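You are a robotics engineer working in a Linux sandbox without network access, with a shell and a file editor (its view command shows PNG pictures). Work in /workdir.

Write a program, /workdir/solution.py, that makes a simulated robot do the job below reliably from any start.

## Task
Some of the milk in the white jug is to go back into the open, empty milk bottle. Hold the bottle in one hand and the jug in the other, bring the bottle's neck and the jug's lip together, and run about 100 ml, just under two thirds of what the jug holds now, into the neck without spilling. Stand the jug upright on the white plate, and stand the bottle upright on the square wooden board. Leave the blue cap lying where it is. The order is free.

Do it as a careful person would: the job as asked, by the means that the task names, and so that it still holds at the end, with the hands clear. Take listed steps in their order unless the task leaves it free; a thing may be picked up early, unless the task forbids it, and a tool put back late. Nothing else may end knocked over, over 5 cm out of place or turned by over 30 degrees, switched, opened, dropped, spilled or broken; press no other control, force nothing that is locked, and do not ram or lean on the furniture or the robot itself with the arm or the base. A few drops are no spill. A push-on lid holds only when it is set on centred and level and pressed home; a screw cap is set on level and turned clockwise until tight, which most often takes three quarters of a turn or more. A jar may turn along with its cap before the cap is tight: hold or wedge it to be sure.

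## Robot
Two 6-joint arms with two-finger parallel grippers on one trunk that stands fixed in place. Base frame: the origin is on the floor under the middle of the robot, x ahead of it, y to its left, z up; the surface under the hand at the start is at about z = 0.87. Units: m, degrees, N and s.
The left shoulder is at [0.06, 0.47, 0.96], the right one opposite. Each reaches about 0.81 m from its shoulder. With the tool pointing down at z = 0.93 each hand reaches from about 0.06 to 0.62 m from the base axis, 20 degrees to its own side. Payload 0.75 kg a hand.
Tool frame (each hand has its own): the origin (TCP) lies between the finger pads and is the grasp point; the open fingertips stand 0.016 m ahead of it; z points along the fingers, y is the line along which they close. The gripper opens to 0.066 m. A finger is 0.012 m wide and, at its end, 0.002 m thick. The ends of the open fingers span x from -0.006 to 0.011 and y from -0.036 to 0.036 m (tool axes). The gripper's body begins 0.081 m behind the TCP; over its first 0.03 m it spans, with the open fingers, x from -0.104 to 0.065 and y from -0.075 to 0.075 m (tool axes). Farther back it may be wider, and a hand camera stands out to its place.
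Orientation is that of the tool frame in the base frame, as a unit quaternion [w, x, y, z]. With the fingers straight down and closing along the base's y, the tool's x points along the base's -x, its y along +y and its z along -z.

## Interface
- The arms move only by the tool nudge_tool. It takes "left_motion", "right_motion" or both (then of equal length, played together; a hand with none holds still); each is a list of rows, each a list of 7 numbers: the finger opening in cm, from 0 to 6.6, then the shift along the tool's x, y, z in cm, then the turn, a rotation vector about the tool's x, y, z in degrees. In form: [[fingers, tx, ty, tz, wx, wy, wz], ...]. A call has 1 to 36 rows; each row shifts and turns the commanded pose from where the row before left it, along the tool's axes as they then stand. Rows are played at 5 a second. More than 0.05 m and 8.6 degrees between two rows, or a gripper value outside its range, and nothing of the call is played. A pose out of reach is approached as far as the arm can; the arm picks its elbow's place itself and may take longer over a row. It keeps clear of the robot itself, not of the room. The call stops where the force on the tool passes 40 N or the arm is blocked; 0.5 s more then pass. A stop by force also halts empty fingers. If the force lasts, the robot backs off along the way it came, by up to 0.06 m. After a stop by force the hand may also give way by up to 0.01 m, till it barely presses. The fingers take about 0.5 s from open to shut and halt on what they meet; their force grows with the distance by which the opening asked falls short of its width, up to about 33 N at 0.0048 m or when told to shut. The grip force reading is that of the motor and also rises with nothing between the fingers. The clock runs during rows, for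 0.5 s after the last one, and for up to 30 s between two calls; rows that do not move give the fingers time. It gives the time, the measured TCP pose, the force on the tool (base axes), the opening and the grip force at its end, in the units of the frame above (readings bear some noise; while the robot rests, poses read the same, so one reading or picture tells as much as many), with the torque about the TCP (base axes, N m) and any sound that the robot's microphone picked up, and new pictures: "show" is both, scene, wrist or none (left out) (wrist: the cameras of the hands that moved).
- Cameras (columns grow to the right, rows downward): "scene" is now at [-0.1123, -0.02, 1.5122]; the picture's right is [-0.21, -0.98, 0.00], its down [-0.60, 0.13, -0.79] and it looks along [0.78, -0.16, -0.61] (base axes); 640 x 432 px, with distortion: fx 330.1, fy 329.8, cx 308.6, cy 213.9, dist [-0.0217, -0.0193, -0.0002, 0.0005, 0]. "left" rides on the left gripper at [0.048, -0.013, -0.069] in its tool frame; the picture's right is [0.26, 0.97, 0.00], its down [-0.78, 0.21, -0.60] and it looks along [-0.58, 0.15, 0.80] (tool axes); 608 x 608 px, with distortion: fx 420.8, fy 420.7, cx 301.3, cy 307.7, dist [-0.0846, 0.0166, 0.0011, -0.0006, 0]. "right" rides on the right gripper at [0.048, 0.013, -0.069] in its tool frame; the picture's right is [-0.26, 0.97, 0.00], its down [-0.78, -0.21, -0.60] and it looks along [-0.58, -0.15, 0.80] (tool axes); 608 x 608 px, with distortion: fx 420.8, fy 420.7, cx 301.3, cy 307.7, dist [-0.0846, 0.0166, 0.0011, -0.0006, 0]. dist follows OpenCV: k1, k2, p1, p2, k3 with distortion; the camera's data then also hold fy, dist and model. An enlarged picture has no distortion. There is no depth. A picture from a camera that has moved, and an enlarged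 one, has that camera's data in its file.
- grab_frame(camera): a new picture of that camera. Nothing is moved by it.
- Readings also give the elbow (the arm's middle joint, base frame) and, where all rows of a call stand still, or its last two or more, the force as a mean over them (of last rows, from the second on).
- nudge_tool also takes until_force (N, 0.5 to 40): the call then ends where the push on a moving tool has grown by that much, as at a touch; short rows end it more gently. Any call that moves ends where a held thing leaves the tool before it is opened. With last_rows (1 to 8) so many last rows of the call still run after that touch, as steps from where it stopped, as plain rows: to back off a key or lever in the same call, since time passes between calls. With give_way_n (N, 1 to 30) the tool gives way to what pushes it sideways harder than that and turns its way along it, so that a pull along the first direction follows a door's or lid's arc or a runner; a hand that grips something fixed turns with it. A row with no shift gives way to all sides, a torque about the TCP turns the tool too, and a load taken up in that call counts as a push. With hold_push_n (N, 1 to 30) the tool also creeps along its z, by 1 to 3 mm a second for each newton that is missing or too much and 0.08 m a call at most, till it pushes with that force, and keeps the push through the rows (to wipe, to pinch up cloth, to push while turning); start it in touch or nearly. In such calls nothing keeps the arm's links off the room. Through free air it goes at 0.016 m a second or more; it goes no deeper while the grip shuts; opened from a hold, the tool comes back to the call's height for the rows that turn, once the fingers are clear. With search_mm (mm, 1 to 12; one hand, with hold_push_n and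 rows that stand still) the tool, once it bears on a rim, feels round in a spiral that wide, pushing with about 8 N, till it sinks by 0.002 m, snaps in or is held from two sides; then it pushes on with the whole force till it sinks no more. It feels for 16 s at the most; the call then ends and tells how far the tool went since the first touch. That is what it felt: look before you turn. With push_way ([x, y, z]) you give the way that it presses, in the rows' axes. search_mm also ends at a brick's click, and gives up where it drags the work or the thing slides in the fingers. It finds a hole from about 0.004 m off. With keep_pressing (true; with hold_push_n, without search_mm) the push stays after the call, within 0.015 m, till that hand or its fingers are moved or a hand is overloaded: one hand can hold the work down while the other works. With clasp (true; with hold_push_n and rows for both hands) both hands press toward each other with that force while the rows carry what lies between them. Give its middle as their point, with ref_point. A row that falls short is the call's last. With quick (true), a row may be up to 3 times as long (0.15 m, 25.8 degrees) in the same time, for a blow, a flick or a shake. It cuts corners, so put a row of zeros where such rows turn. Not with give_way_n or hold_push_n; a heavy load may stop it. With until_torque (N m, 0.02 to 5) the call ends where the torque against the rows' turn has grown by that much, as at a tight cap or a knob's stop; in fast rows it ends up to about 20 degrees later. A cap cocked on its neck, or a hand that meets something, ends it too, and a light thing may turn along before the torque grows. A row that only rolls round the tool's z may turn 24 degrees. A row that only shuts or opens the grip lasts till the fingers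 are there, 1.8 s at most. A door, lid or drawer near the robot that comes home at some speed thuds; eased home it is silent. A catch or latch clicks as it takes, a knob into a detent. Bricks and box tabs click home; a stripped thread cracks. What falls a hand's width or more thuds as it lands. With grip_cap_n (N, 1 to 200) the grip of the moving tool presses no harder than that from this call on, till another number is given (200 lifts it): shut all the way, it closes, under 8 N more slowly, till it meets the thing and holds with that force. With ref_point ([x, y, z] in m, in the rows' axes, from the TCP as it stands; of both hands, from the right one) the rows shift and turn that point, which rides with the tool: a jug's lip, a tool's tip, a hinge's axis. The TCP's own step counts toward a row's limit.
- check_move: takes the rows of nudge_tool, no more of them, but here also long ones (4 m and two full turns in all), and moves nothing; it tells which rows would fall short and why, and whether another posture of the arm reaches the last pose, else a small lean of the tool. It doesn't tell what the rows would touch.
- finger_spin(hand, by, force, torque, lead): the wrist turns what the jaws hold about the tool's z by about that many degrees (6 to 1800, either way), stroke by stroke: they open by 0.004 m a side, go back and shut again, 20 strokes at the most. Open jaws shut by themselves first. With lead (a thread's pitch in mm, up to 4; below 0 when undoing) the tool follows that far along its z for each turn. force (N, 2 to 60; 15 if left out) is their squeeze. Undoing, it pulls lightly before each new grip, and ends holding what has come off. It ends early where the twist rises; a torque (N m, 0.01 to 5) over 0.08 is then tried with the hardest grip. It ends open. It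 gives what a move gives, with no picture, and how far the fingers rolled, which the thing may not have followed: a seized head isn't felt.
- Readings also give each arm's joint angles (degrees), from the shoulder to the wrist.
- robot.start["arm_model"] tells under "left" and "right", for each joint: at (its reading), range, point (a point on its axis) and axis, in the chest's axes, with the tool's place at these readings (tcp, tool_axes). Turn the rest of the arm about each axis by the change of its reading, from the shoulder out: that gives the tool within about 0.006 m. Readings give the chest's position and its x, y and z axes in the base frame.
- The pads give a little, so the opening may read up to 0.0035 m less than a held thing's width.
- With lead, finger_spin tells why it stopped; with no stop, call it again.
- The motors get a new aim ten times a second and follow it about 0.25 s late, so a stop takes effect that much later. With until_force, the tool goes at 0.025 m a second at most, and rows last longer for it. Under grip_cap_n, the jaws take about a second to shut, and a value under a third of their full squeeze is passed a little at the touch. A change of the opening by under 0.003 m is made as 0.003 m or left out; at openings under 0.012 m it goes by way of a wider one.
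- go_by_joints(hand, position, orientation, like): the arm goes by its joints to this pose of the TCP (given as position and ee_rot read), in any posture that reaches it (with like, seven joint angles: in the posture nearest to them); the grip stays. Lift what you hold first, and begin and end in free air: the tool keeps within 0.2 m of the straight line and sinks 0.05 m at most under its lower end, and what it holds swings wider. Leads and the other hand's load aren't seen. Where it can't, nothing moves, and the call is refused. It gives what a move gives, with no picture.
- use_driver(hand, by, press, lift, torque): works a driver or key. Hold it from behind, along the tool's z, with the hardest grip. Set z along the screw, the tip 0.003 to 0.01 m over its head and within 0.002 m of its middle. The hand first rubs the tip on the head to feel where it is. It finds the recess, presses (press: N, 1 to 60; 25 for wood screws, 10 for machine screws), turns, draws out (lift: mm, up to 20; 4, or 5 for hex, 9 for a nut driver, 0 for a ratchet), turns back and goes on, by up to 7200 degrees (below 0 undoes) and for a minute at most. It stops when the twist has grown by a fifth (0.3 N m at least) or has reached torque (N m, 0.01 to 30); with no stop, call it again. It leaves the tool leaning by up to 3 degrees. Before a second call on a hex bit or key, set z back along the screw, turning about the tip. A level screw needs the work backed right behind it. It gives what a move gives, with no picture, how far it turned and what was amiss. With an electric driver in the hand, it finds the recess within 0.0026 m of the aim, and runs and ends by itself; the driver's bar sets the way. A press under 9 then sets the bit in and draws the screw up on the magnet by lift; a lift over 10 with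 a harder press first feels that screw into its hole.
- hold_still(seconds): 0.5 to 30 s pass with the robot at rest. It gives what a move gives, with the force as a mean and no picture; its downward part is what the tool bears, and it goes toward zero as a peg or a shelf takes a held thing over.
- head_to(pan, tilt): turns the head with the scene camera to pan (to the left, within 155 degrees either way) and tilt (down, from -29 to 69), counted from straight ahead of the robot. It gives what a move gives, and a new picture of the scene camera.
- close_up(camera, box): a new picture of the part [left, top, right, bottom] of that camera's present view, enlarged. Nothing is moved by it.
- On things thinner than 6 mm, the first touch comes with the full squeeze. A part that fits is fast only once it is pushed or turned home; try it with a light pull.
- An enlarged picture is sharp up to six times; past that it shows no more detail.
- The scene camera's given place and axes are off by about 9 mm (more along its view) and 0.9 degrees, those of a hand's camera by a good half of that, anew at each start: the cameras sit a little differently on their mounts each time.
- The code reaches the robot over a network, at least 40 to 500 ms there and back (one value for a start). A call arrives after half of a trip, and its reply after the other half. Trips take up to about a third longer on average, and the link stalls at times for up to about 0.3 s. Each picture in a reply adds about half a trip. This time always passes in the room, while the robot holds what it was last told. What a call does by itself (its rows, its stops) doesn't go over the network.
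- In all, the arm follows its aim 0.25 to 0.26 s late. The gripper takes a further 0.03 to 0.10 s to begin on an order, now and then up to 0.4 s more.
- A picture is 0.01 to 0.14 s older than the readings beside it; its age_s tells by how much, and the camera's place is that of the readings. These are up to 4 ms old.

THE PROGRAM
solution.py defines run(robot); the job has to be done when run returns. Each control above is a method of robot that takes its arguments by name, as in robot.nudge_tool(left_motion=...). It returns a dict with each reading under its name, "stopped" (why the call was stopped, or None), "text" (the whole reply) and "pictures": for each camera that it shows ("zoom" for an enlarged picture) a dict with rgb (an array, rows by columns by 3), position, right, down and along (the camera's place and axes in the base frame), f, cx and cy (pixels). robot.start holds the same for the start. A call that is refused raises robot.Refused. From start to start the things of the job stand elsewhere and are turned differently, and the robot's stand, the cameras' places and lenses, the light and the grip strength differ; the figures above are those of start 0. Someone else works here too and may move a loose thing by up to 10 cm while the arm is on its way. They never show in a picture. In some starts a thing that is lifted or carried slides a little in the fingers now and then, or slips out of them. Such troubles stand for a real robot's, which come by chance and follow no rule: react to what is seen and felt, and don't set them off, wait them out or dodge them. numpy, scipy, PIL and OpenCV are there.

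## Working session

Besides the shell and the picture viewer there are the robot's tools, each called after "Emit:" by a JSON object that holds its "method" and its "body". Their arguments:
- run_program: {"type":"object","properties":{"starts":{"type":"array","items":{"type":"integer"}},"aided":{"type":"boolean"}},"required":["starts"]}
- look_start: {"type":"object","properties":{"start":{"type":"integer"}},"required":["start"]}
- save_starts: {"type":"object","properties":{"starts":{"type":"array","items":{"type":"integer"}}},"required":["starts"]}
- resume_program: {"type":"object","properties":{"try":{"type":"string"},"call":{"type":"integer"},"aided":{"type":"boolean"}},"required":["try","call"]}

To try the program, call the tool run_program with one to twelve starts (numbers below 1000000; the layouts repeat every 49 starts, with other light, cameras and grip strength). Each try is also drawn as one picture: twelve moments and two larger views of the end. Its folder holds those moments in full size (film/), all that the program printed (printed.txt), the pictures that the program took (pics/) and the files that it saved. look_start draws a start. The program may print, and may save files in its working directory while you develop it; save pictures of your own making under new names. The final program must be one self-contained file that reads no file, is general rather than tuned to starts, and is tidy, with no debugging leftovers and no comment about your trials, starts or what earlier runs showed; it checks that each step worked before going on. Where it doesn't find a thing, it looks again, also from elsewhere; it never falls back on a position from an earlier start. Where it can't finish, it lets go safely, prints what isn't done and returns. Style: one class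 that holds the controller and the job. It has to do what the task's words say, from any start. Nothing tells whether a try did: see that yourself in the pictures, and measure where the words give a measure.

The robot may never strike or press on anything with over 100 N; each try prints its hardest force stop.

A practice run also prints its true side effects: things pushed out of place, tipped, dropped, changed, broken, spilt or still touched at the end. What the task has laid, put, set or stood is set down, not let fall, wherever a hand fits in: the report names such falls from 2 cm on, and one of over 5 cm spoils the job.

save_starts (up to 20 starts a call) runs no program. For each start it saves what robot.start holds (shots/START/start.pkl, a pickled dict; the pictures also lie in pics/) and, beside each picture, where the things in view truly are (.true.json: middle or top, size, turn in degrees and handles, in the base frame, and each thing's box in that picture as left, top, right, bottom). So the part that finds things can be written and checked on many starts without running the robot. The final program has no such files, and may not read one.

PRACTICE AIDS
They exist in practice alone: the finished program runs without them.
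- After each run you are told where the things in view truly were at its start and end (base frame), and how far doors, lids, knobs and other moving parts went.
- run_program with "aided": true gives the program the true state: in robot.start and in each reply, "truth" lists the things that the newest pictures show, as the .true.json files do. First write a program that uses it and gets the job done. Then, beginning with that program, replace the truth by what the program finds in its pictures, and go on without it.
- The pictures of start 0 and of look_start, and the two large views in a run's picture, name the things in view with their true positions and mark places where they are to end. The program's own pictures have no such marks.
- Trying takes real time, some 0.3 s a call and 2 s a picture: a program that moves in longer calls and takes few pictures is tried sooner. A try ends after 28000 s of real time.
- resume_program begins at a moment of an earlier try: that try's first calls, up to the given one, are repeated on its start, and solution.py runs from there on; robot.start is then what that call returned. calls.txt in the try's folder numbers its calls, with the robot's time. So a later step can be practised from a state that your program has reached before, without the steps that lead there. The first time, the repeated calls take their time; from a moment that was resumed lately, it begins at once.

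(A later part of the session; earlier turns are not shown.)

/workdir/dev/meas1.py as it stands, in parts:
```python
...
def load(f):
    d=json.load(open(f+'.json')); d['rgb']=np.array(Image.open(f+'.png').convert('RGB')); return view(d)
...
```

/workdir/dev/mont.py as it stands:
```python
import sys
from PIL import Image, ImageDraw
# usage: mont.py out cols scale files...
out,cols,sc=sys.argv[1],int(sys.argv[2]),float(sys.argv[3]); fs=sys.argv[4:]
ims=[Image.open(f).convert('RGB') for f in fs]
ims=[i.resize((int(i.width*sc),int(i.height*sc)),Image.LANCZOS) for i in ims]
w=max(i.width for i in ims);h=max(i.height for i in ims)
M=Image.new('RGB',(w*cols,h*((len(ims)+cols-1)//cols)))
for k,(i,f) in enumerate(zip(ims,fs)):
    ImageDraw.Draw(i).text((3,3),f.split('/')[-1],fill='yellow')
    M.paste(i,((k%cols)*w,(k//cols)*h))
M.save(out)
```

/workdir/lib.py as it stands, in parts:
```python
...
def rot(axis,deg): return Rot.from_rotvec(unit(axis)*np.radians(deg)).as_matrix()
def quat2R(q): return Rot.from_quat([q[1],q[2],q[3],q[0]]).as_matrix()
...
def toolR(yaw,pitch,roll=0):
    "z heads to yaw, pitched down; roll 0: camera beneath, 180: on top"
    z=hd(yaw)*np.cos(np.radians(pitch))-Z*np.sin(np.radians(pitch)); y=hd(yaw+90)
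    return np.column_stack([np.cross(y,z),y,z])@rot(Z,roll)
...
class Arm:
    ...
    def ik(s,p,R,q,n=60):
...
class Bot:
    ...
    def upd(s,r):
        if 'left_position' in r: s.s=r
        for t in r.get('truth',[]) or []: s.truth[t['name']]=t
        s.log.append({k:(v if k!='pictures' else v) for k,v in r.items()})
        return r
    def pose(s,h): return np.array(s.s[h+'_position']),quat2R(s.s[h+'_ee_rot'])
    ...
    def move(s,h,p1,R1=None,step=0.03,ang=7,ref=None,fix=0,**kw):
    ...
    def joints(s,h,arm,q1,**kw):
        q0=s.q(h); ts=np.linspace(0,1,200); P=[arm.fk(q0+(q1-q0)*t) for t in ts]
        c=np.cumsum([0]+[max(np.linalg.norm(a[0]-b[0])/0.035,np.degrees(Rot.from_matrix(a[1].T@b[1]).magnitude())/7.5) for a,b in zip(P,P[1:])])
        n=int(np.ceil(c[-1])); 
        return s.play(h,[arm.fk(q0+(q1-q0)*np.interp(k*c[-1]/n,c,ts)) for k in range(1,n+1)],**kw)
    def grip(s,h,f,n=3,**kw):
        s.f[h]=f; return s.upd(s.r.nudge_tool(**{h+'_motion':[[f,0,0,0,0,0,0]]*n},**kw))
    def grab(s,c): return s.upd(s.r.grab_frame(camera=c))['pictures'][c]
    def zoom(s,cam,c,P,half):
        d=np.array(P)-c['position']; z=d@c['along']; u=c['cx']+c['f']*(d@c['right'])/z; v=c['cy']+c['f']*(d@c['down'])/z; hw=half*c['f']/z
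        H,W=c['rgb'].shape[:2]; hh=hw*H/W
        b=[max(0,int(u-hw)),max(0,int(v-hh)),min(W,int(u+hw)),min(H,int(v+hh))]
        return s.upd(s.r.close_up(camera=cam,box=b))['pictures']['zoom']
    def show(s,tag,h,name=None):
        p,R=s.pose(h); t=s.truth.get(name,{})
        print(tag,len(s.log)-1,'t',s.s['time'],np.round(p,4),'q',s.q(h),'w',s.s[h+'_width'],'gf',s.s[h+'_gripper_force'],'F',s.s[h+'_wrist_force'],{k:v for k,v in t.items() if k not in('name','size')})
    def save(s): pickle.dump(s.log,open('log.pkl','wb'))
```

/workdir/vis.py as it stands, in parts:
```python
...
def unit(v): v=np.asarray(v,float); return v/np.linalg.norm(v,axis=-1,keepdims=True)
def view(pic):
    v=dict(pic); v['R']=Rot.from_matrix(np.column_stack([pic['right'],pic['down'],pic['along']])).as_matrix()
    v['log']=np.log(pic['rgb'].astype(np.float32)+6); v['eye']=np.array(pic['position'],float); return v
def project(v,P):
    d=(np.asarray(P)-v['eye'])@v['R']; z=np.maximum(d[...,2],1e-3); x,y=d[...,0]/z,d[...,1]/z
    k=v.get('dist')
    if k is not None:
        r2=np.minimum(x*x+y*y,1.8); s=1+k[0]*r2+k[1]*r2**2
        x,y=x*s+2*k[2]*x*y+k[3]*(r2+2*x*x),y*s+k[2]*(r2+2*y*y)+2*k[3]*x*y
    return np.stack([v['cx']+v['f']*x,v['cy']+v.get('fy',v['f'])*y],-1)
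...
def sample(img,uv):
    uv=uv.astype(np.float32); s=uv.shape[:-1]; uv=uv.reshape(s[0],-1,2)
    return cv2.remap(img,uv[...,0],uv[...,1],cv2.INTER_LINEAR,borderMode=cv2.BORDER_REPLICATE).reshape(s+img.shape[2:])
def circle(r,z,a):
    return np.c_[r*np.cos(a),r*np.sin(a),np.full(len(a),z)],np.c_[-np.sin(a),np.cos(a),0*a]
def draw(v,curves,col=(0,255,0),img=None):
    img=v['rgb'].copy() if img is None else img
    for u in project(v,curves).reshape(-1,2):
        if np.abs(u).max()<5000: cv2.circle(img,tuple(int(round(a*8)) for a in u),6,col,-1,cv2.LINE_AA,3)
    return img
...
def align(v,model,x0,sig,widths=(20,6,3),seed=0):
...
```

View /workdir/dev/v.png

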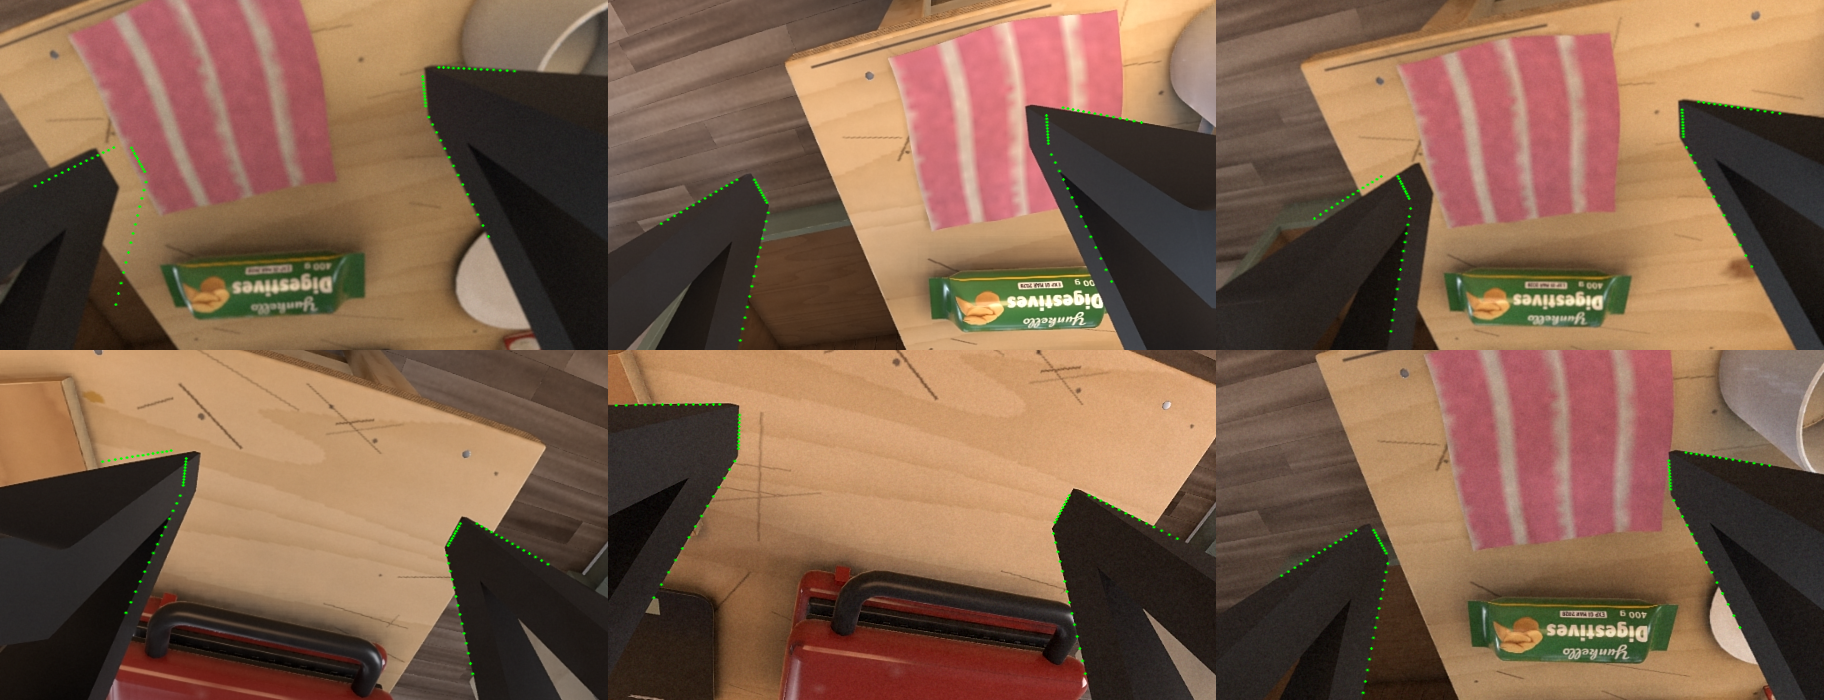

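```bash
cd /workdir; cat >> vis.py <<'EOF'
def hd(y): return np.array([np.cos(np.radians(y)),np.sin(np.radians(y)),0])
def search(score,x0,sig,n=4000,its=8):
    rng=np.random.default_rng(0); mu=np.array(x0,float); C=np.diag(np.square(sig))
    for it in range(its):
        d=rng.multivariate_normal(mu,C,n); d[0]=mu; S=score(d); e=d[np.argsort(-S)[:40]]; mu=e[0]; C=np.cov(e.T)+0.1*C
    return mu,S.max()
def fingers(w):
    P=[];T=[]
    for s in(-1,1):
        a=np.array([0.0086,s*(w/2+0.0025),0.015]); b=np.array([0.0086,s*w/2,0.015]); c=np.array([-0.001,s*w/2,0.015])
        for o,d,t,k in((a,np.array([0.215,s*0.398,-1]),np.linspace(0.0015,0.02,14),-1),(b,c-b,np.linspace(0.15,0.85,10),1),(c,np.array([-0.358,s*0.096,-1]),np.linspace(0.0015,0.03,14),1)):
            P.append(o+t[:,None]*d);T.append(np.tile(unit(d)*k*s,(len(t),1)))
    return np.vstack(P),np.vstack(T)
def calibrate(pic,p,R,w):
    v=view(pic); v['eye']=R.T@(v['eye']-p); v['R']=R.T@v['R']
    P,T=fingers(w); N=unit(np.cross(T,P-v['eye']))
    g=cv2.GaussianBlur(np.log(pic['rgb'].max(2)+6.0).astype(np.float32),(0,0),2); g=np.minimum(g,np.percentile(g,70)-0.4)
    def score(d):
        a=sample(g,project(v,P+0.0015*N-d[:,None])); b=sample(g,project(v,P-0.0015*N-d[:,None]))
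        return np.tanh(SGN*(a-b)/0.4).mean(1)-0.002*((d/0.004)**2).sum(1)
    d,s=search(score,np.zeros(3),[0.005]*3)
    def model(x,xr):
        Q=Rot.from_rotvec(x[3:]).as_matrix(); return (P-v['eye']-x[:3])@Q+v['eye'],T@Q
    x,info=align(v,model,np.r_[d,0,0,0],[0.004]*3+[0.005]*3,widths=(15,6,3))
    Q=Rot.from_rotvec(x[3:]).as_matrix()
    return v['eye']+x[:3],Q@v['R'],x,info['score'],s
SGN=1
HANDLE=np.array([(0.047,-0.022),(0.066,-0.022),(0.076,-0.027),(0.080,-0.036),(0.080,-0.078),(0.074,-0.090),(0.047,-0.100)])
def jug_outline(eye,handle=True,H=HANDLE,hr=0.0055):
    "in the jug's frame: origin in the middle of the rim, x to the handle"
    a0=np.arctan2(eye[1],eye[0]); d=np.hypot(eye[0],eye[1]); h=np.arccos(min(0.049/d,1))
    a=np.linspace(0,2*np.pi,72,endpoint=False); near=np.cos(a-a0)>np.cos(h); parts=[]
    if eye[2]>0.004: parts+=[circle(0.049,0,a),circle(0.046,0,a)]
    else: parts.append(circle(0.049,0,a[near]))
    if h>0.45:
        b=a0+np.linspace(-h+0.3,h-0.3,30)
        parts.append(circle(0.0462,-0.126,b if eye[2]>-0.128 else 2*a0-b+np.pi))
        t=np.linspace(0.05,0.9,25); r=0.049-0.0018*t
        for sg in(-1,1): parts.append((np.c_[r*np.cos(a0+sg*h),r*np.sin(a0+sg*h),-0.13*t],np.tile(Z,(25,1))))
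    if handle:
        C=np.c_[H[:,0],0*H[:,0],H[:,1]]; L=np.r_[0,np.cumsum(np.linalg.norm(np.diff(C,axis=0),axis=1))]; s=np.linspace(0.008,L[-1]-0.008,24)
        f=lambda s:np.column_stack([np.interp(s,L,C[:,i]) for i in range(3)]); c=f(s); t=unit(f(s+0.004)-f(s-0.004)); n=unit(np.cross(t,eye-c))
        for sg in(-1,1):
            q=c+sg*hr*n; k=np.linspace(0,0.2,40)[:,None,None]; w=q+k*unit(eye-q)
            vis=~((np.hypot(w[...,0],w[...,1])<0.049)&(w[...,2]<0)&(w[...,2]>-0.13)).any(0)&(np.abs((t*unit(eye-c)).sum(1))<0.85)
            parts.append((q[vis],t[vis]))
    return np.vstack([q[0] for q in parts]),np.vstack([q[1] for q in parts])
def fit_pose(v,outline,p0,R0,sig,widths):
    "sig: 3 shifts, 3 turns (own axes)"
    cache={}
    def model(x,xr):
        k=xr.tobytes()
        if k not in cache: cache[k]=outline((R0@Rot.from_rotvec(xr[3:]).as_matrix()).T@(v['eye']-p0-xr[:3]))
        P,T=cache[k]; R=R0@Rot.from_rotvec(x[3:]).as_matrix(); return p0+x[:3]+P@R.T,T@R.T
    x,info=align(v,model,np.zeros(6),sig,widths); info['P']=model(x,x)[0]
    return p0+x[:3],R0@Rot.from_rotvec(x[3:]).as_matrix(),info
def neck_outline(eye):
    a0=np.arctan2(eye[1],eye[0]); h=np.arccos(min(0.0175/np.hypot(eye[0],eye[1]),1)); parts=[circle(0.0175,0,np.linspace(0,2*np.pi,64,endpoint=False))]
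    t=np.linspace(0.002,0.012,6)
    for sg in(-1,1): parts.append((np.c_[0*t+0.0175*np.cos(a0+sg*h),0*t+0.0175*np.sin(a0+sg*h),-t],np.tile(Z,(6,1))))
    return np.vstack([q[0] for q in parts]),np.vstack([q[1] for q in parts])
EOF
cat > dev/t1.py <<'EOF'
import sys; sys.path.insert(0,'/workdir')
import vis; from vis import *; import pickle; from lib import quat2R
np.set_printoptions(precision=4,suppress=True,linewidth=200)
for sg in (1,-1):
  vis.SGN=sg; o=[]
  for s in range(0,49):
    d=pickle.load(open(f'shots/{s}/start.pkl','rb'))
    for h in('left','right'):
        e,R,x,sc,s2=calibrate(d['pictures'][h],np.array(d[h+'_position']),quat2R(d[h+'_ee_rot']),d[h+'_width']); o.append([*x,sc,s2])
    if s==3 and np.mean(o,0)[6]<0.5: break
  o=np.array(o); print(sg,o.mean(0),o.std(0),np.sort(o[:,6])[:6],np.abs(o[:,:3]).max(0))
EOF
time python3 dev/t1.py
```

```text
1 [-0.0045 -0.      0.0034  0.0005 -0.0003 -0.0001  0.1861  0.1682] [0.0148 0.005  0.0079 0.0008 0.0009 0.0007 0.0478 0.0436] [0.0981 0.1662 0.1662 0.1773 0.1809 0.2014] [0.0266 0.0112 0.0196]
-1 [ 0.0003  0.0001 -0.0006 -0.0006  0.     -0.0001  0.842   0.9401] [0.0044 0.0039 0.0052 0.0032 0.0023 0.0041 0.0358 0.0308] [0.7665 0.7726 0.7729 0.7737 0.7746 0.7801] [0.0122 0.0137 0.0119]
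real	0m31.622s
user	0m36.151s
sys	0m10.299s
```

```bash
cd /workdir; sed -i 's/^SGN=1/SGN=-1/' vis.py; cat >> lib.py <<'EOF'
from vis import view,project,fit_pose,jug_outline,neck_outline,calibrate,draw,rays
import cv2
class Bot2(Bot):
    def __init__(s,robot,start=None):
        super().__init__(robot); st=start or robot.start; s.mount={}; s.arm={h:Arm(st,h) for h in('left','right')}; s.n=0; s.sc=view(st['pictures']['scene'])
        for h in('left','right'):
            s.mount[h]=calibrate(st['pictures'][h],np.array(st[h+'_position']),quat2R(st[h+'_ee_rot']),st[h+'_width'])[:2]
    def fixv(s,h,pic):
        v=view(pic); p,R=s.pose(h); v['eye']=p+R@s.mount[h][0]; v['R']=R@s.mount[h][1]; return v
    def look(s,h): return s.fixv(h,s.grab(h))
    def szoom(s,P,half): return view(s.zoom('scene',s.sc,P,half))
    def dump(s,v,P,tag):
        s.n+=1; cv2.imwrite('d%02d_%s.png'%(s.n,tag),draw(v,P)[...,::-1] if P is not None else v['rgb'][...,::-1])
def tilt(R): return np.degrees(np.arccos(np.clip(R[2,2],-1,1)))
EOF
cat > solution.py <<'EOF'
import sys,os
sys.path.insert(0,'/workdir')
from lib import *
np.set_printoptions(precision=4,suppress=True,linewidth=200)
def run(robot):
    b=Bot2(robot); L=b.arm['left']; Rr=b.arm['right']
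    B=b.truth['milk bottle']; Jg=b.truth['plastic water jug']
    neck=np.array([*B['centre'][:2],1.113])+0.007*hd(B['yaw']); jug=np.array([*Jg['centre'][:2],1.0])-0.0195*hd(Jg['yaw']); Rj=rot(Z,Jg['yaw'])
    v=b.szoom(jug-0.06*Z,0.125); p,R,i=fit_pose(v,jug_outline,jug,Rj,[.012]*3+[.02,.02,.05],(80,30,10,5,3)); print('scene jug',p-jug,np.degrees(Rot.from_matrix(Rj.T@R).as_rotvec()),i['score']); b.dump(v,i['P'],'sjug'); off=p-jug
    az=np.degrees(np.arctan2(neck[1]-0.47,neck[0]-0.06))
    G=toolR(az-15,15,180)
    q,e=L.ik(neck-G[:,2]*0.2,G,[-az,0,110,60,30,110]); b.joints('left',L,q)
    Rn=np.eye(3); nk=neck
    for d in (0.07,0.04):
        R=Rn@G; b.move('left',nk-Rn[:,2]*0.008-R[:,0]*0.003-R[:,2]*d,R,fix=1); v=b.look('left')
        nk,Rn,i=fit_pose(v,neck_outline,nk,Rn,[.012]*3+[.05,.05,1e-5],(100,60,30,10,5,3)); b.dump(v,i['P'],'neck'); print('neck',nk-neck,tilt(Rn),i['score'])
    R=Rn@G; b.move('left',nk-Rn[:,2]*0.008-R[:,0]*0.003-R[:,2]*0.006,R,step=0.015,fix=3); v=b.look('left')
    n2,R2,i=fit_pose(v,neck_outline,nk,Rn,[.004]*3+[.03,.03,1e-5],(30,10,5,3)); b.dump(v,i['P'],'neck'); print('neck',n2-nk,tilt(R2),i['score'])
    b.grip('left',0,6,grip_cap_n=15); b.show('gripped','left','milk bottle')
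    for dz in (0,0.03):
        b.move('left',b.pose('left')[0]+Z*dz,step=0.01); v=b.look('left'); p,R=b.pose('left')
        n2,R2,i=fit_pose(v,neck_outline,n2+Z*dz,R2,[.004]*3+[.03,.03,1e-5],(30,10,5,3)); b.dump(v,i['P'],'neck'); print('neck in hand',R.T@(n2-p),R.T@R2[:,2],i['score']); b.show('lift','left','milk bottle')
    # jug
    G=rot(Z,180)@toolR(0,30); g=np.array([0.078,0,-0.030])
    jp=jug
    b.move('right',jp+Rj@(g-G[:,2]*0.10)+Z*0.08,Rj@G)
    for d in (0.08,0.04):
        b.move('right',jp+Rj@(g-G[:,2]*d-G[:,0]*0.003),Rj@G,fix=1); v=b.look('right')
        jp,Rj,i=fit_pose(v,jug_outline,jp,Rj,[.012]*3+[.05,.05,.05],(100,60,30,10,5,3)); b.dump(v,i['P'],'jug'); print('jug',jp-jug,tilt(Rj),i['score'])
    b.move('right',jp+Rj@(g-G[:,0]*0.003),Rj@G,step=0.015,fix=3); v=b.look('right')
    j2,R2,i=fit_pose(v,jug_outline,jp,Rj,[.004]*3+[.03,.03,.03],(30,10,5,3)); b.dump(v,i['P'],'jug'); print('jug',j2-jp,tilt(R2),i['score'])
    b.grip('right',0,6); b.show('gripped','right','plastic water jug')
    p,R=b.pose('right'); hp,hR=R.T@(j2-p),R.T@R2; print('in hand',hp,hR[:,2])
    def check(tag):
        nonlocal hp,hR
        v=b.look('right'); p,R=b.pose('right')
        j2,R2,i=fit_pose(v,jug_outline,p+R@hp,R@hR,[.006]*3+[.1,.1,.1],(60,30,10,5,3)); b.dump(v,i['P'],tag); d=np.degrees(Rot.from_matrix(hR.T@R.T@R2).as_rotvec()); hp,hR=R.T@(j2-p),R.T@R2; print(tag,'in hand',hp,d,i['score'],tilt(R2))
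        v=b.szoom(j2-0.05*R2[:,2]+off,0.14); j3,R3,i=fit_pose(v,jug_outline,j2+off,R2,[.012]*3+[.06]*3,(80,30,10,5,3)); b.dump(v,i['P'],'s'+tag); print('   scene',j3-off-j2,np.degrees(Rot.from_matrix(R3@R2.T).as_rotvec()),tilt(R3),i['score'],b.truth['plastic water jug'])
        return j2,R2
    check('closed')
    b.move('right',b.pose('right')[0]+Z*0.03,step=0.01); check('lift')
    b.move('right',b.pose('right')[0]+Z*0.1+np.array([0.02,0.05,0]),step=0.02); j2,R2=check('lift2')
    for k in range(2):
        p,R=b.pose('right'); u=unit(-R2[:,0]*[1,1,0]); b.move('right',p,rot(u,-28)@R,ang=4); j2,R2=check('roll'); b.show('roll','right')
    b.save()
EOF
```

```text
(no output)
```

Emit:
{"method": "run_program", "body": {"starts": [20], "aided": true}}

```text
start 20: the program ran to its end; ended at 41 s after 42 calls; force stops 0; side effects: water jug tipped; spilled 142 ml or g; milk is still touched; water jug was dropped, not set down; something was spilt; picture: runs/007_start20/film.png
truly, at the start (base frame, m): milk bottle middle [0.508, -0.015, 0.991], turned -164.0 degrees; plastic water jug middle [0.442, -0.303, 0.935], turned -162.0 degrees; side plate middle [0.662, -0.219, 0.88], turned -91.0 degrees; veneered panel middle [0.491, 0.219, 0.879], turned 134.0 degrees; dish cloth middle [0.432, -0.568, 0.871], its own corners [[0.526, -0.667, 0.871], [0.532, -0.479, 0.871], [0.344, -0.472, 0.871], [0.338, -0.66, 0.871]], 100% lying open; sandwich press switch middle [0.579, 0.39, 0.898], turned to -7.0 degrees (shut -7.0, open 7.0); packet of digestives middle [0.619, -0.58, 0.903], turned -100.0 degrees; sandwich press plate middle [0.693, 0.5, 0.963], turned to -0.0 degrees (shut 0.0, open 100.0)
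truly, at the end (base frame, m): milk bottle middle [0.51, -0.017, 1.012], turned -164.0 degrees; plastic water jug middle [0.453, -0.204, 0.909], turned 104.0 degrees; side plate middle [0.662, -0.219, 0.88], turned -91.0 degrees; veneered panel middle [0.491, 0.219, 0.879], turned 134.0 degrees; lid middle [0.37, -0.07, 0.877], turned 90.0 degrees; dish cloth middle [0.432, -0.568, 0.871], its own corners [[0.526, -0.667, 0.871], [0.532, -0.479, 0.871], [0.344, -0.472, 0.871], [0.338, -0.66, 0.871]], 100% lying open; kitchen scale middle [0.76, 0.18, 0.879], turned -90.0 degrees; tea box middle [0.82, -0.175, 0.909], turned -90.0 degrees; packet of digestives middle [0.619, -0.58, 0.903], turned -100.0 degrees
truly, parts that move: sandwich press switch turns from -7 (shut) to 7 (open) degrees: -7 at the start, -7 to -7 on the way, -7 at the end; sandwich press plate turns from 0 (shut) to 100 (open) degrees: -0 at the start, -0 to -0 on the way, -0 at the end
0 F [-0.2, -0.1, -0.1] {'centre': [0.442, -0.304, 0.935], 'yaw': -161.0, 'tilt': 0, 'foot_top_z': [0.87, 1.0], 'handles': [[0.384, -0.323, 0.944]]}
in hand [-0.0576  0.0031  0.0602] [-0.8771 -0.0187 -0.48  ]
closed in hand [-0.0498  0.0025  0.0665] [-0.2823 -1.4136  1.2607] 0.38325032042206303 1.8935418272888136
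   scene [-0.007   0.0112 -0.007 ] [-1.4943  1.0785  1.4108] 0.0945426040827031 0.6268863396207158 {'name': 'plastic water jug', 'centre': [0.442, -0.304, 0.935], 'size': [0.137, 0.098, 0.13], 'yaw': -161.0, 'tilt': 0, 'foot_top_z': [0.87, 1.0], 'handles': [[0.384, -0.323, 0.944]]}
lift in hand [-0.0437  0.0015  0.0719] [-1.2508 -7.209  -0.5272] 0.32808047036491206 7.504484882678856
   scene [-0.006   0.0144 -0.0079] [-2.4217  3.4613  1.8613] 11.28153693507771 0.545148054129987 {'name': 'plastic water jug', 'centre': [0.434, -0.306, 0.946], 'size': [0.137, 0.098, 0.13], 'yaw': -162.0, 'tilt': 11, 'foot_top_z': [0.868, 1.023], 'handles': [[0.379, -0.325, 0.966]]}
lift2 in hand [-0.0464  0.0026  0.0707] [-0.1711  3.9107  2.3811] 0.16452403509244715 3.4771913054611066
   scene [ 0.0051  0.0125 -0.0104] [-3.4597  5.2077  0.9462] 8.175695424913037 0.13636993274998413 {'name': 'plastic water jug', 'centre': [0.408, -0.272, 1.037], 'size': [0.137, 0.098, 0.13], 'yaw': -163.0, 'tilt': 57, 'foot_top_z': [0.944, 1.131], 'handles': [[0.384, -0.28, 1.094]]}
roll in hand [-0.0424  0.009   0.0679] [-1.5673 -1.1167  3.8788] 0.19434610553780707 23.04846433493476
   scene [-0.0131  0.0017 -0.0109] [-5.5801 -0.4499  3.8728] 28.603307373319875 0.16570272616697834 {'name': 'plastic water jug', 'centre': [0.435, -0.276, 0.95], 'size': [0.137, 0.098, 0.13], 'yaw': 117.0, 'tilt': 83, 'foot_top_z': [0.861, 1.04], 'handles': [[0.423, -0.233, 0.994]]}
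roll 39 t 38.4 [ 0.4044 -0.2832  1.1205] q [ 48.9 -20.9 124.4 -73.7  45.5  59.1] w 0.0101 gf 33.0 F [-2.2, -5.8, -2.9] {}
STOP stopped in row 1 (right hand): the held thing left the tool; the commanded pose is now the measured one
roll in hand [-0.0447  0.0093  0.0622] [7.9336 4.9288 6.0138] 0.2062398120542302 31.645557437112153
   scene [ 0.0046 -0.0068 -0.0285] [ 4.0162 -4.1611  2.9127] 30.22053087149487 0.20099979602525708 {'name': 'plastic water jug', 'centre': [0.453, -0.204, 0.909], 'size': [0.137, 0.098, 0.13], 'yaw': 104.0, 'tilt': 89, 'foot_top_z': [0.829, 0.988], 'handles': [[0.449, -0.152, 0.875]]}
roll 42 t 40.1 [ 0.4045 -0.2838  1.122 ] q [ 49.1 -20.9 124.3 -74.4  46.1  58.5] w 0.0 gf 25.3 F [-1.8, -3.4, -2.7] {}
```

```bash
cd /workdir; R=runs/007_start20; head -14 $R/printed.txt | cut -c1-260; ls $R/d*.png | tr '\n' ' '; python3 dev/mont.py dev/v.png 4 0.7 $R/d04* $R/d06* $R/d08* $R/d09* $R/d10* $R/d11* $R/d13* $R/d15*
```

```text
scene jug [ 0.0009  0.0004 -0.0001] [-0.0384  0.0839 -1.7945] 0.6159690053759957
neck [ 0.0047  0.0061 -0.0016] 4.154293361169393 0.5970078141377945
neck [ 0.005   0.005  -0.0024] 4.0941270889148695 0.5607264477515089
neck [ 0.0005 -0.0007 -0.0001] 4.150895096576234 0.5711119155527975
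gripped 11 t 15.0 [ 0.5046 -0.0067  1.1038] q [41.1 23.2 77.7 76.3 20.3 94.7] w 0.0346 gf 12.7 F [-9.2, 6.7, 0.6] {'centre': [0.508, -0.015, 0.992], 'yaw': -164.0, 'tilt': 0, 'foot_top_z': [0.87, 1.113], 'handles': [[0.466, -0.027, 1.017]]}
neck in hand [ 0.0085 -0.0002  0.0044] [ 0.9691  0.0008 -0.2465] 0.6320333595291961
lift 13 t 15.8 [ 0.5046 -0.0068  1.1038] q [41.1 23.2 77.7 76.3 20.3 94.7] w 0.0346 gf 13.0 F [-8.7, 6.2, -0.9] {'centre': [0.508, -0.015, 0.992], 'yaw': -164.0, 'tilt': 0, 'foot_top_z': [0.87, 1.113], 'handles': [[0.466, -0.027, 1.017]]}
neck in hand [ 0.0186 -0.0037 -0.0017] [ 0.9577 -0.0103 -0.2877] 0.1376041909068148
lift 15 t 17.5 [ 0.5065 -0.0082  1.1214] q [ 41.1  23.2  73.6  63.5  22.1 108.3] w 0.0346 gf 12.7 F [-10.9, 8.6, -6.3] {'centre': [0.509, -0.015, 1.009], 'yaw': -164.0, 'tilt': 1, 'foot_top_z': [0.887, 1.132], 'handles': [[0.468, -0.027, 1.035]]}
jug [ 0.0002 -0.0166  0.0232] 1.4294043876561007 0.29890255451952574
jug [-0.0002 -0.0157  0.0249] 4.465108533198627 0.32431565890697706
jug [ 0.005   0.004  -0.0081] 3.006895628838299 0.28240062535973093
gripped 28 t 31.1 [ 0.3892 -0.3309  0.9913] q [  31.8  -21.8  149.2 -122.5   19.1  131.9] w 0.0104 gf 33.0 F [-0.2, -0.1, -0.1] {'centre': [0.442, -0.304, 0.935], 'yaw': -161.0, 'tilt': 0, 'foot_top_z': [0.87, 1.0], 'handles': [[0.384, -0.323, 0.944]]}
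in hand [-0.0576  0.0031  0.0602] [-0.8771 -0.0187 -0.48  ]
runs/007_start20/d01_sjug.png runs/007_start20/d02_neck.png runs/007_start20/d03_neck.png runs/007_start20/d04_neck.png runs/007_start20/d05_neck.png runs/007_start20/d06_neck.png runs/007_start20/d07_jug.png runs/007_start20/d08_jug.png runs/007_start20/d09_jug.png runs/007_start20/d10_closed.png runs/007_start20/d11_sclosed.png runs/007_start20/d12_lift.png runs/007_start20/d13_slift.png runs/007_start20/d14_lift2.png runs/007_start20/d15_slift2.png runs/007_start20/d16_roll.png runs/007_start20/d17_sroll.png runs/007_start20/d18_roll.png runs/007_start20/d19_sroll.png 
```

View /workdir/dev/v.png

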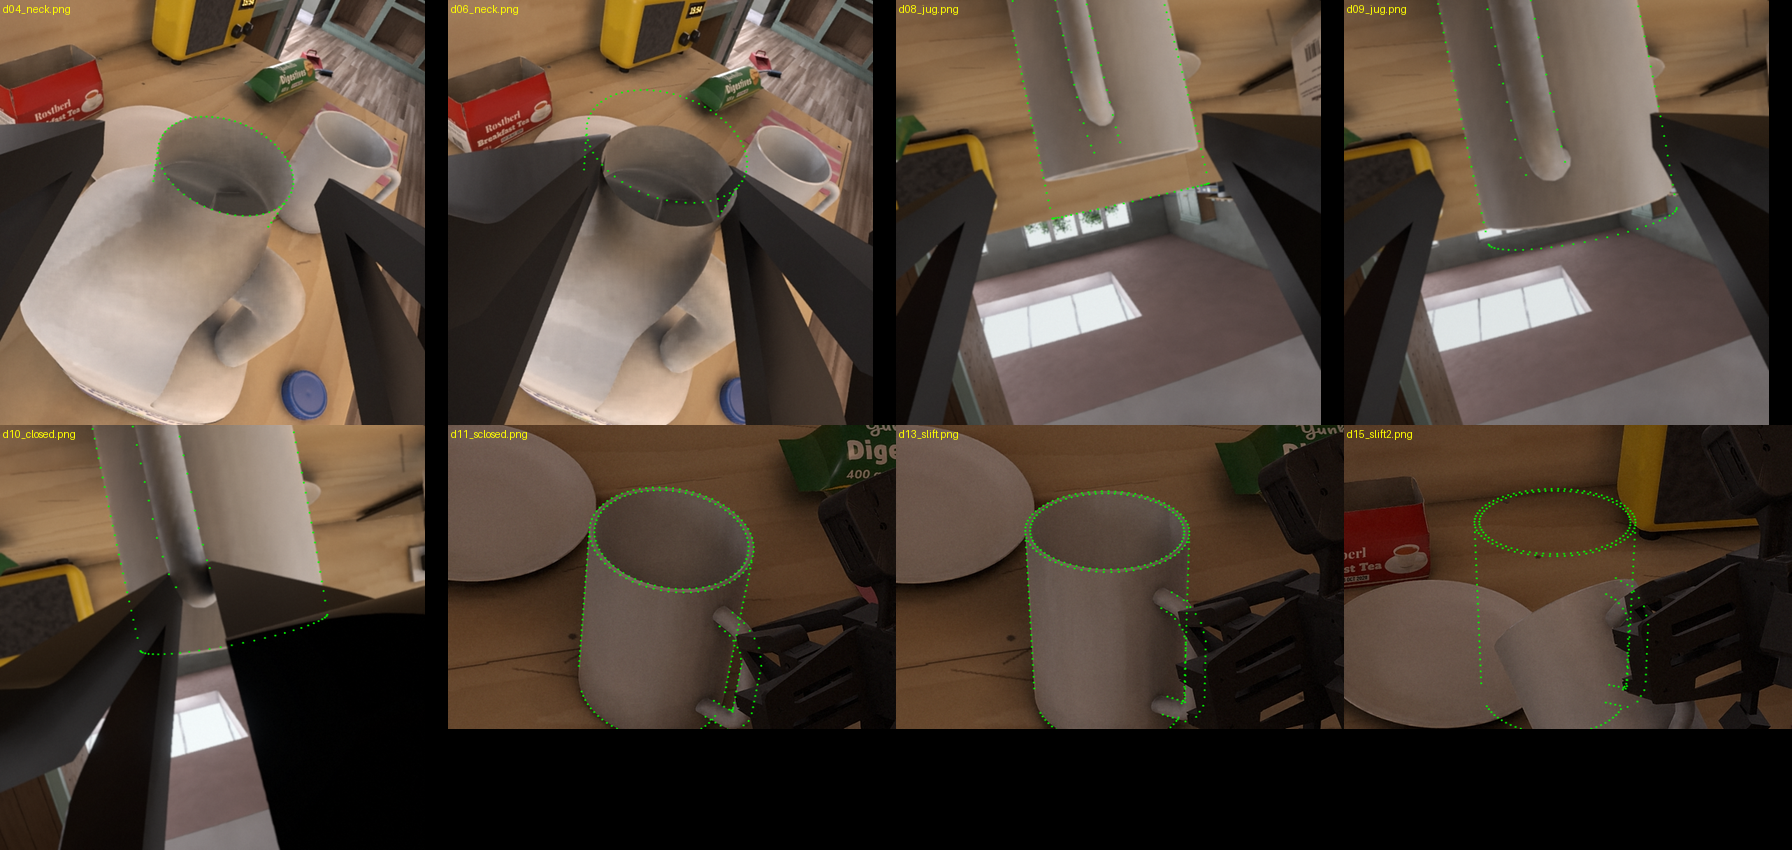

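```bash
cd /workdir; cat > solution.py <<'EOF'
import sys,os
sys.path.insert(0,'/workdir')
from lib import *
np.set_printoptions(precision=4,suppress=True,linewidth=200)
def run(robot):
    b=Bot2(robot); L=b.arm['left']; Rr=b.arm['right']
    B=b.truth['milk bottle']; Jg=b.truth['plastic water jug']
    jug=np.array([*Jg['centre'][:2],1.0])-0.0195*hd(Jg['yaw']); Rj=rot(Z,Jg['yaw'])
    def tr(): t=b.truth['plastic water jug']; return t['centre'],t['yaw'],t['tilt']
    def sfit(tag,p,R,sig=[.012]*3+[.06]*3):
        v=b.szoom(p-0.05*R[:,2],0.15); j3,R3,i=fit_pose(v,jug_outline,p,R,sig,(80,30,10,5,3)); b.dump(v,i['P'],'s'+tag); pt,Rt=b.pose('right')
        print(tag,'scene',j3,'tilt %.1f'%tilt(R3),'sc %.2f'%i['score'],'in hand',Rt.T@(j3-pt),Rt.T@R3[:,2],tr(),b.s['right_width']); return j3,R3
    def hfit(tag,p,R,sig,w):
        v=b.look('right'); p,R,i=fit_pose(v,jug_outline,p,R,sig,w); b.dump(v,i['P'],tag); print(tag,'hand',p-jug,'tilt %.1f'%tilt(R),'sc %.2f'%i['score'],i['sd']); return p,R
    az=np.degrees(np.arctan2(jug[1]+0.47,jug[0]-0.06))
    G=toolR(az,90); b.f['right']=6.6
    b.move('right',jug+Z*0.07-hd(az)*0.03,G,fix=1)
    jp,Rj=hfit('top',jug,Rj,[.012]*3+[.05]*3,(100,60,30,10,5,3))
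    Rv=Rot.align_vectors([Rj[:,2]],[Z])[0].as_matrix()
    pin=hd(az+90); G=Rv@G; b.f['right']=3.5
    b.move('right',jp+Rv@(pin*0.0475+Z*0.035)-G[:,0]*0.003,G,fix=1)
    jp,Rj=hfit('pre',jp,Rj,[.004]*3+[.02]*3,(30,10,5,3))
    b.move('right',jp+Rv@(pin*0.0475-Z*0.012)-G[:,0]*0.003,G,step=0.015,fix=2)
    b.grip('right',0,5); b.show('pinch','right'); b.dump(b.look('right'),None,'pinched')
    j,R=sfit('pinched',jug,rot(Z,Jg['yaw']))
    p,G=b.pose('right'); hp,hR=G.T@(j-p),G.T@R
    b.move('right',p+Z*0.03,step=0.01,fix=1); p1,G1=b.pose('right'); sfit('lifted',p1+G1@hp,G1@hR)
    Q=rot(Z,100); b.move('right',j+Z*0.03+Q@(p-j),Q@G,ref=hp,fix=1); p1,G1=b.pose('right'); sfit('turned',p1+G1@hp,G1@hR); b.dump(b.look('right'),None,'turned')
    b.move('right',j+Q@(p-j),Q@G,step=0.008,fix=1); p1,G1=b.pose('right'); sfit('down',p1+G1@hp,G1@hR)
    b.grip('right',3.5,4); b.move('right',p1+Z*0.07); jug,Rj=sfit('free',p1+G1@hp,G1@hR); 
    yaw=np.degrees(np.arctan2(Rj[1,0],Rj[0,0])); Rj=rot(Z,yaw); jp=jug
    G=toolR(90,30); g=np.array([0.080,0,-0.050]); b.f['right']=6.6
    b.move('right',jp+Rj@(g-G[:,2]*0.14+[-0.06,0,0.03]),Rj@G,fix=1)
    jp,Rj=hfit('far',jp,Rj,[.012]*3+[.05]*3,(100,60,30,10,5,3)); b.f['right']=3.0
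    b.move('right',jp+Rj@(g-G[:,2]*0.05-G[:,0]*0.003),Rj@G,fix=2)
    jp,Rj=hfit('near',jp,Rj,[.005]*3+[.02]*3,(40,10,5,3))
    b.move('right',jp+Rj@(g-G[:,0]*0.003+G[:,2]*0.002),Rj@G,step=0.012,fix=2)
    hfit('in',jp,Rj,[.003]*3+[.01]*3,(20,10,5,3))
    b.grip('right',0,5); b.show('loop','right'); b.dump(b.look('right'),None,'loop')
    j,R=sfit('loop',jug,rot(Z,yaw)); p,G=b.pose('right'); hp,hR=G.T@(j-p),G.T@R
    def chk(tag):
        nonlocal hp,hR
        p,G=b.pose('right'); j,R=sfit(tag,p+G@hp,G@hR); hp,hR=G.T@(j-p),G.T@R; return j,R
    b.move('right',p+Z*0.04,step=0.01,fix=1); chk('lift'); b.dump(b.look('right'),None,'lift')
    b.move('right',p+Z*0.14,step=0.02,fix=1); j,R=chk('lift2')
    b.upd(robot.hold_still(seconds=10)); j,R=chk('wait')
    for k in range(2):
        p,G=b.pose('right'); b.move('right',p,rot(R[:,1],-25)@G,ang=4); j,R=chk('roll'); b.show('roll','right')
    b.dump(b.look('right'),None,'rolled')
    b.save()
EOF
```

```text
(no output)
```

Emit:
{"method": "run_program", "body": {"starts": [20], "aided": true}}

```text
start 20: the program ran to its end; ended at 61 s after 50 calls; force stops 0; side effects: water jug tipped; water jug is still touched; picture: runs/008_start20/film.png
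truly, at the start (base frame, m): milk bottle middle [0.508, -0.015, 0.991], turned -164.0 degrees; plastic water jug middle [0.442, -0.303, 0.935], turned -162.0 degrees; side plate middle [0.662, -0.219, 0.88], turned -91.0 degrees; veneered panel middle [0.491, 0.219, 0.879], turned 134.0 degrees; dish cloth middle [0.432, -0.568, 0.871], its own corners [[0.526, -0.667, 0.871], [0.532, -0.479, 0.871], [0.344, -0.472, 0.871], [0.338, -0.66, 0.871]], 100% lying open; sandwich press switch middle [0.579, 0.39, 0.898], turned to -7.0 degrees (shut -7.0, open 7.0); packet of digestives middle [0.619, -0.58, 0.903], turned -100.0 degrees; sandwich press plate middle [0.693, 0.5, 0.963], turned to -0.0 degrees (shut 0.0, open 100.0)
truly, at the end (base frame, m): milk bottle middle [0.508, -0.015, 0.991], turned -164.0 degrees; plastic water jug middle [0.498, -0.324, 1.046], turned -62.0 degrees; side plate middle [0.662, -0.219, 0.88], turned -91.0 degrees; veneered panel middle [0.491, 0.219, 0.879], turned 134.0 degrees; packet of digestives middle [0.619, -0.58, 0.903], turned -100.0 degrees; dish cloth middle [0.432, -0.568, 0.871], its own corners [[0.526, -0.667, 0.871], [0.532, -0.479, 0.871], [0.344, -0.472, 0.871], [0.338, -0.66, 0.871]], 100% lying open; lid middle [0.37, -0.07, 0.877], turned 90.0 degrees; sandwich press switch middle [0.579, 0.39, 0.898], turned to -7.0 degrees (shut -7.0, open 7.0); tea box middle [0.82, -0.175, 0.909], turned -90.0 degrees; radio volume knob middle [0.776, -0.628, 0.926], turned to 0.0 degrees (shut 0.0, open 270.0); radio middle [0.832, -0.581, 0.966], turned -95.0 degrees; sandwich press plate middle [0.693, 0.5, 0.963], turned to -0.0 degrees (shut 0.0, open 100.0); radio tuning knob middle [0.772, -0.675, 0.926],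 turned to 0.0 degrees (shut 0.0, open 270.0)
truly, parts that move: sandwich press switch turns from -7 (shut) to 7 (open) degrees: -7 at the start, -7 to -7 on the way, -7 at the end; sandwich press plate turns from 0 (shut) to 100 (open) degrees: -0 at the start, -0 to -0 on the way, -0 at the end; radio volume knob turns from 0 (shut) to 270 (open) degrees: 0 at the start, 0 to 0 on the way, 0 at the end; radio tuning knob turns from 0 (shut) to 270 (open) degrees: 0 at the start, 0 to 0 on the way, 0 at the end
inch 10 t 11.5 [ 0.4401 -0.2565  0.9896] q [28.7 17.2 80.4  1.3 84.5  4.7] w 0.004 gf 32.7 F [-3.7, -2.2, 1.3] {}
pinched scene [ 0.4609 -0.2967  0.9997] tilt 0.2 sc 0.52 in hand [-0.0024 -0.0449 -0.0111] [ 0.0419  0.0184 -0.999 ] ([0.441, -0.302, 0.935], -163.0, 0) 0.004
lifted scene [ 0.4606 -0.2985  1.0232] tilt 2.0 sc 0.51 in hand [-0.0023 -0.0458 -0.0089] [ 0.0456 -0.0168 -0.9988] ([0.439, -0.302, 0.959], -164.0, 2) 0.004
turned scene [ 0.4653 -0.2938  1.0316] tilt 3.1 sc 0.45 in hand [-0.0023 -0.0498 -0.0128] [-0.0138  0.008  -0.9999] ([0.475, -0.315, 0.967], -63.0, 3) 0.004
down scene [ 0.4657 -0.2952  1.006 ] tilt 3.1 sc 0.46 in hand [-0.0016 -0.0508 -0.0116] [-0.0125  0.0047 -0.9999] ([0.475, -0.315, 0.942], -64.0, 3) 0.004
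free scene [ 0.4704 -0.3022  0.9998] tilt 0.1 sc 0.59 in hand [ 0.0041 -0.0518  0.051 ] [ 0.0384  0.0286 -0.9989] ([0.477, -0.319, 0.935], -64.0, 0) 0.035
far hand [-0.0059  0.0037 -0.0002] tilt 2.9 sc 0.38 [0.0003 0.0002 0.0001 0.0018 0.0018 0.0077]
near hand [ 0.0049  0.0025 -0.0013] tilt 2.6 sc 0.19 [0.0013 0.0008 0.0003 0.0104 0.005  0.0169]
in hand [ 0.0069  0.0056 -0.0033] tilt 2.5 sc 0.12 [0.0006 0.0004 0.0002 0.0092 0.0033 0.0081]
loop 35 t 38.6 [ 0.5165 -0.3642  0.947 ] q [   3.5    5.7  127.7  113.8   25.1 -126.8] w 0.0103 gf 33.2 F [-9.7, -2.3, 3.0] {}
loop scene [ 0.4758 -0.2979  0.9993] tilt 0.1 sc 0.65 in hand [-0.0399  0.0801 -0.0279] [-0.8647  0.0477 -0.5   ] ([0.483, -0.314, 0.935], -60.0, 0) 0.0103
lift scene [ 0.4746 -0.2965  1.0381] tilt 2.9 sc 0.68 in hand [-0.0391  0.0815 -0.0276] [-0.8455  0.0847 -0.5272] ([0.485, -0.314, 0.975], -61.0, 3) 0.0103
lift2 scene [ 0.4757 -0.297   1.1403] tilt 4.4 sc 0.65 in hand [-0.042   0.0807 -0.0268] [-0.8304  0.0878 -0.5502] ([0.488, -0.314, 1.079], -61.0, 4) 0.0103
wait scene [ 0.4754 -0.2972  1.145 ] tilt 5.1 sc 0.66 in hand [-0.0415  0.0811 -0.0267] [-0.8296  0.0894 -0.5511] ([0.488, -0.314, 1.084], -61.0, 5) 0.0103
roll scene [ 0.4709 -0.2789  1.1124] tilt 27.5 sc 0.63 in hand [-0.0461  0.084  -0.0308] [-0.8222  0.0848 -0.5629] ([0.496, -0.317, 1.065], -62.0, 28) 0.0103
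roll 47 t 57.3 [ 0.519  -0.3652  1.0928] q [ 11.8 -10.5 116.6  13.7  10.9 -39.7] w 0.0103 gf 33.7 F [17.1, 2.1, 0.2] {}
roll scene [ 0.4643 -0.2714  1.0728] tilt 50.7 sc 0.64 in hand [-0.0477  0.0928 -0.0377] [-0.8285  0.0506 -0.5577] ([0.498, -0.324, 1.047], -62.0, 51) 0.0103
roll 49 t 60.0 [ 0.5173 -0.3648  1.1006] q [  19.4  -10.8  122.  -105.    15.9   60.4] w 0.0103 gf 33.0 F [10.8, 1.4, 0.0] {}
```

```bash
cd /workdir; R=runs/008_start20; head -3 $R/printed.txt | cut -c1-260; python3 dev/mont.py dev/v.png 4 0.7 $R/d*_pre.png $R/d*_pinched.png $R/d*_slifted.png $R/d*_far.png $R/d*_near.png $R/d*_in.png $R/d*_lift.png $R/d*_rolled.png $R/d*_sloop.png $R/d*_slift2.png $R/d*_sroll.png
```

```text
top hand [-0.0048 -0.0042  0.003 ] tilt 2.2 sc 0.46 [0.0001 0.0001 0.0001 0.0018 0.0012 0.0034]
pre hand [-0.0043 -0.0036  0.003 ] tilt 2.0 sc 0.45 [0.0001 0.0001 0.0002 0.0013 0.0014 0.0091]
pinch 10 t 11.5 [ 0.4401 -0.2565  0.9896] q [28.7 17.2 80.4  1.3 84.5  4.7] w 0.004 gf 32.7 F [-3.7, -2.2, 1.3] {}
```

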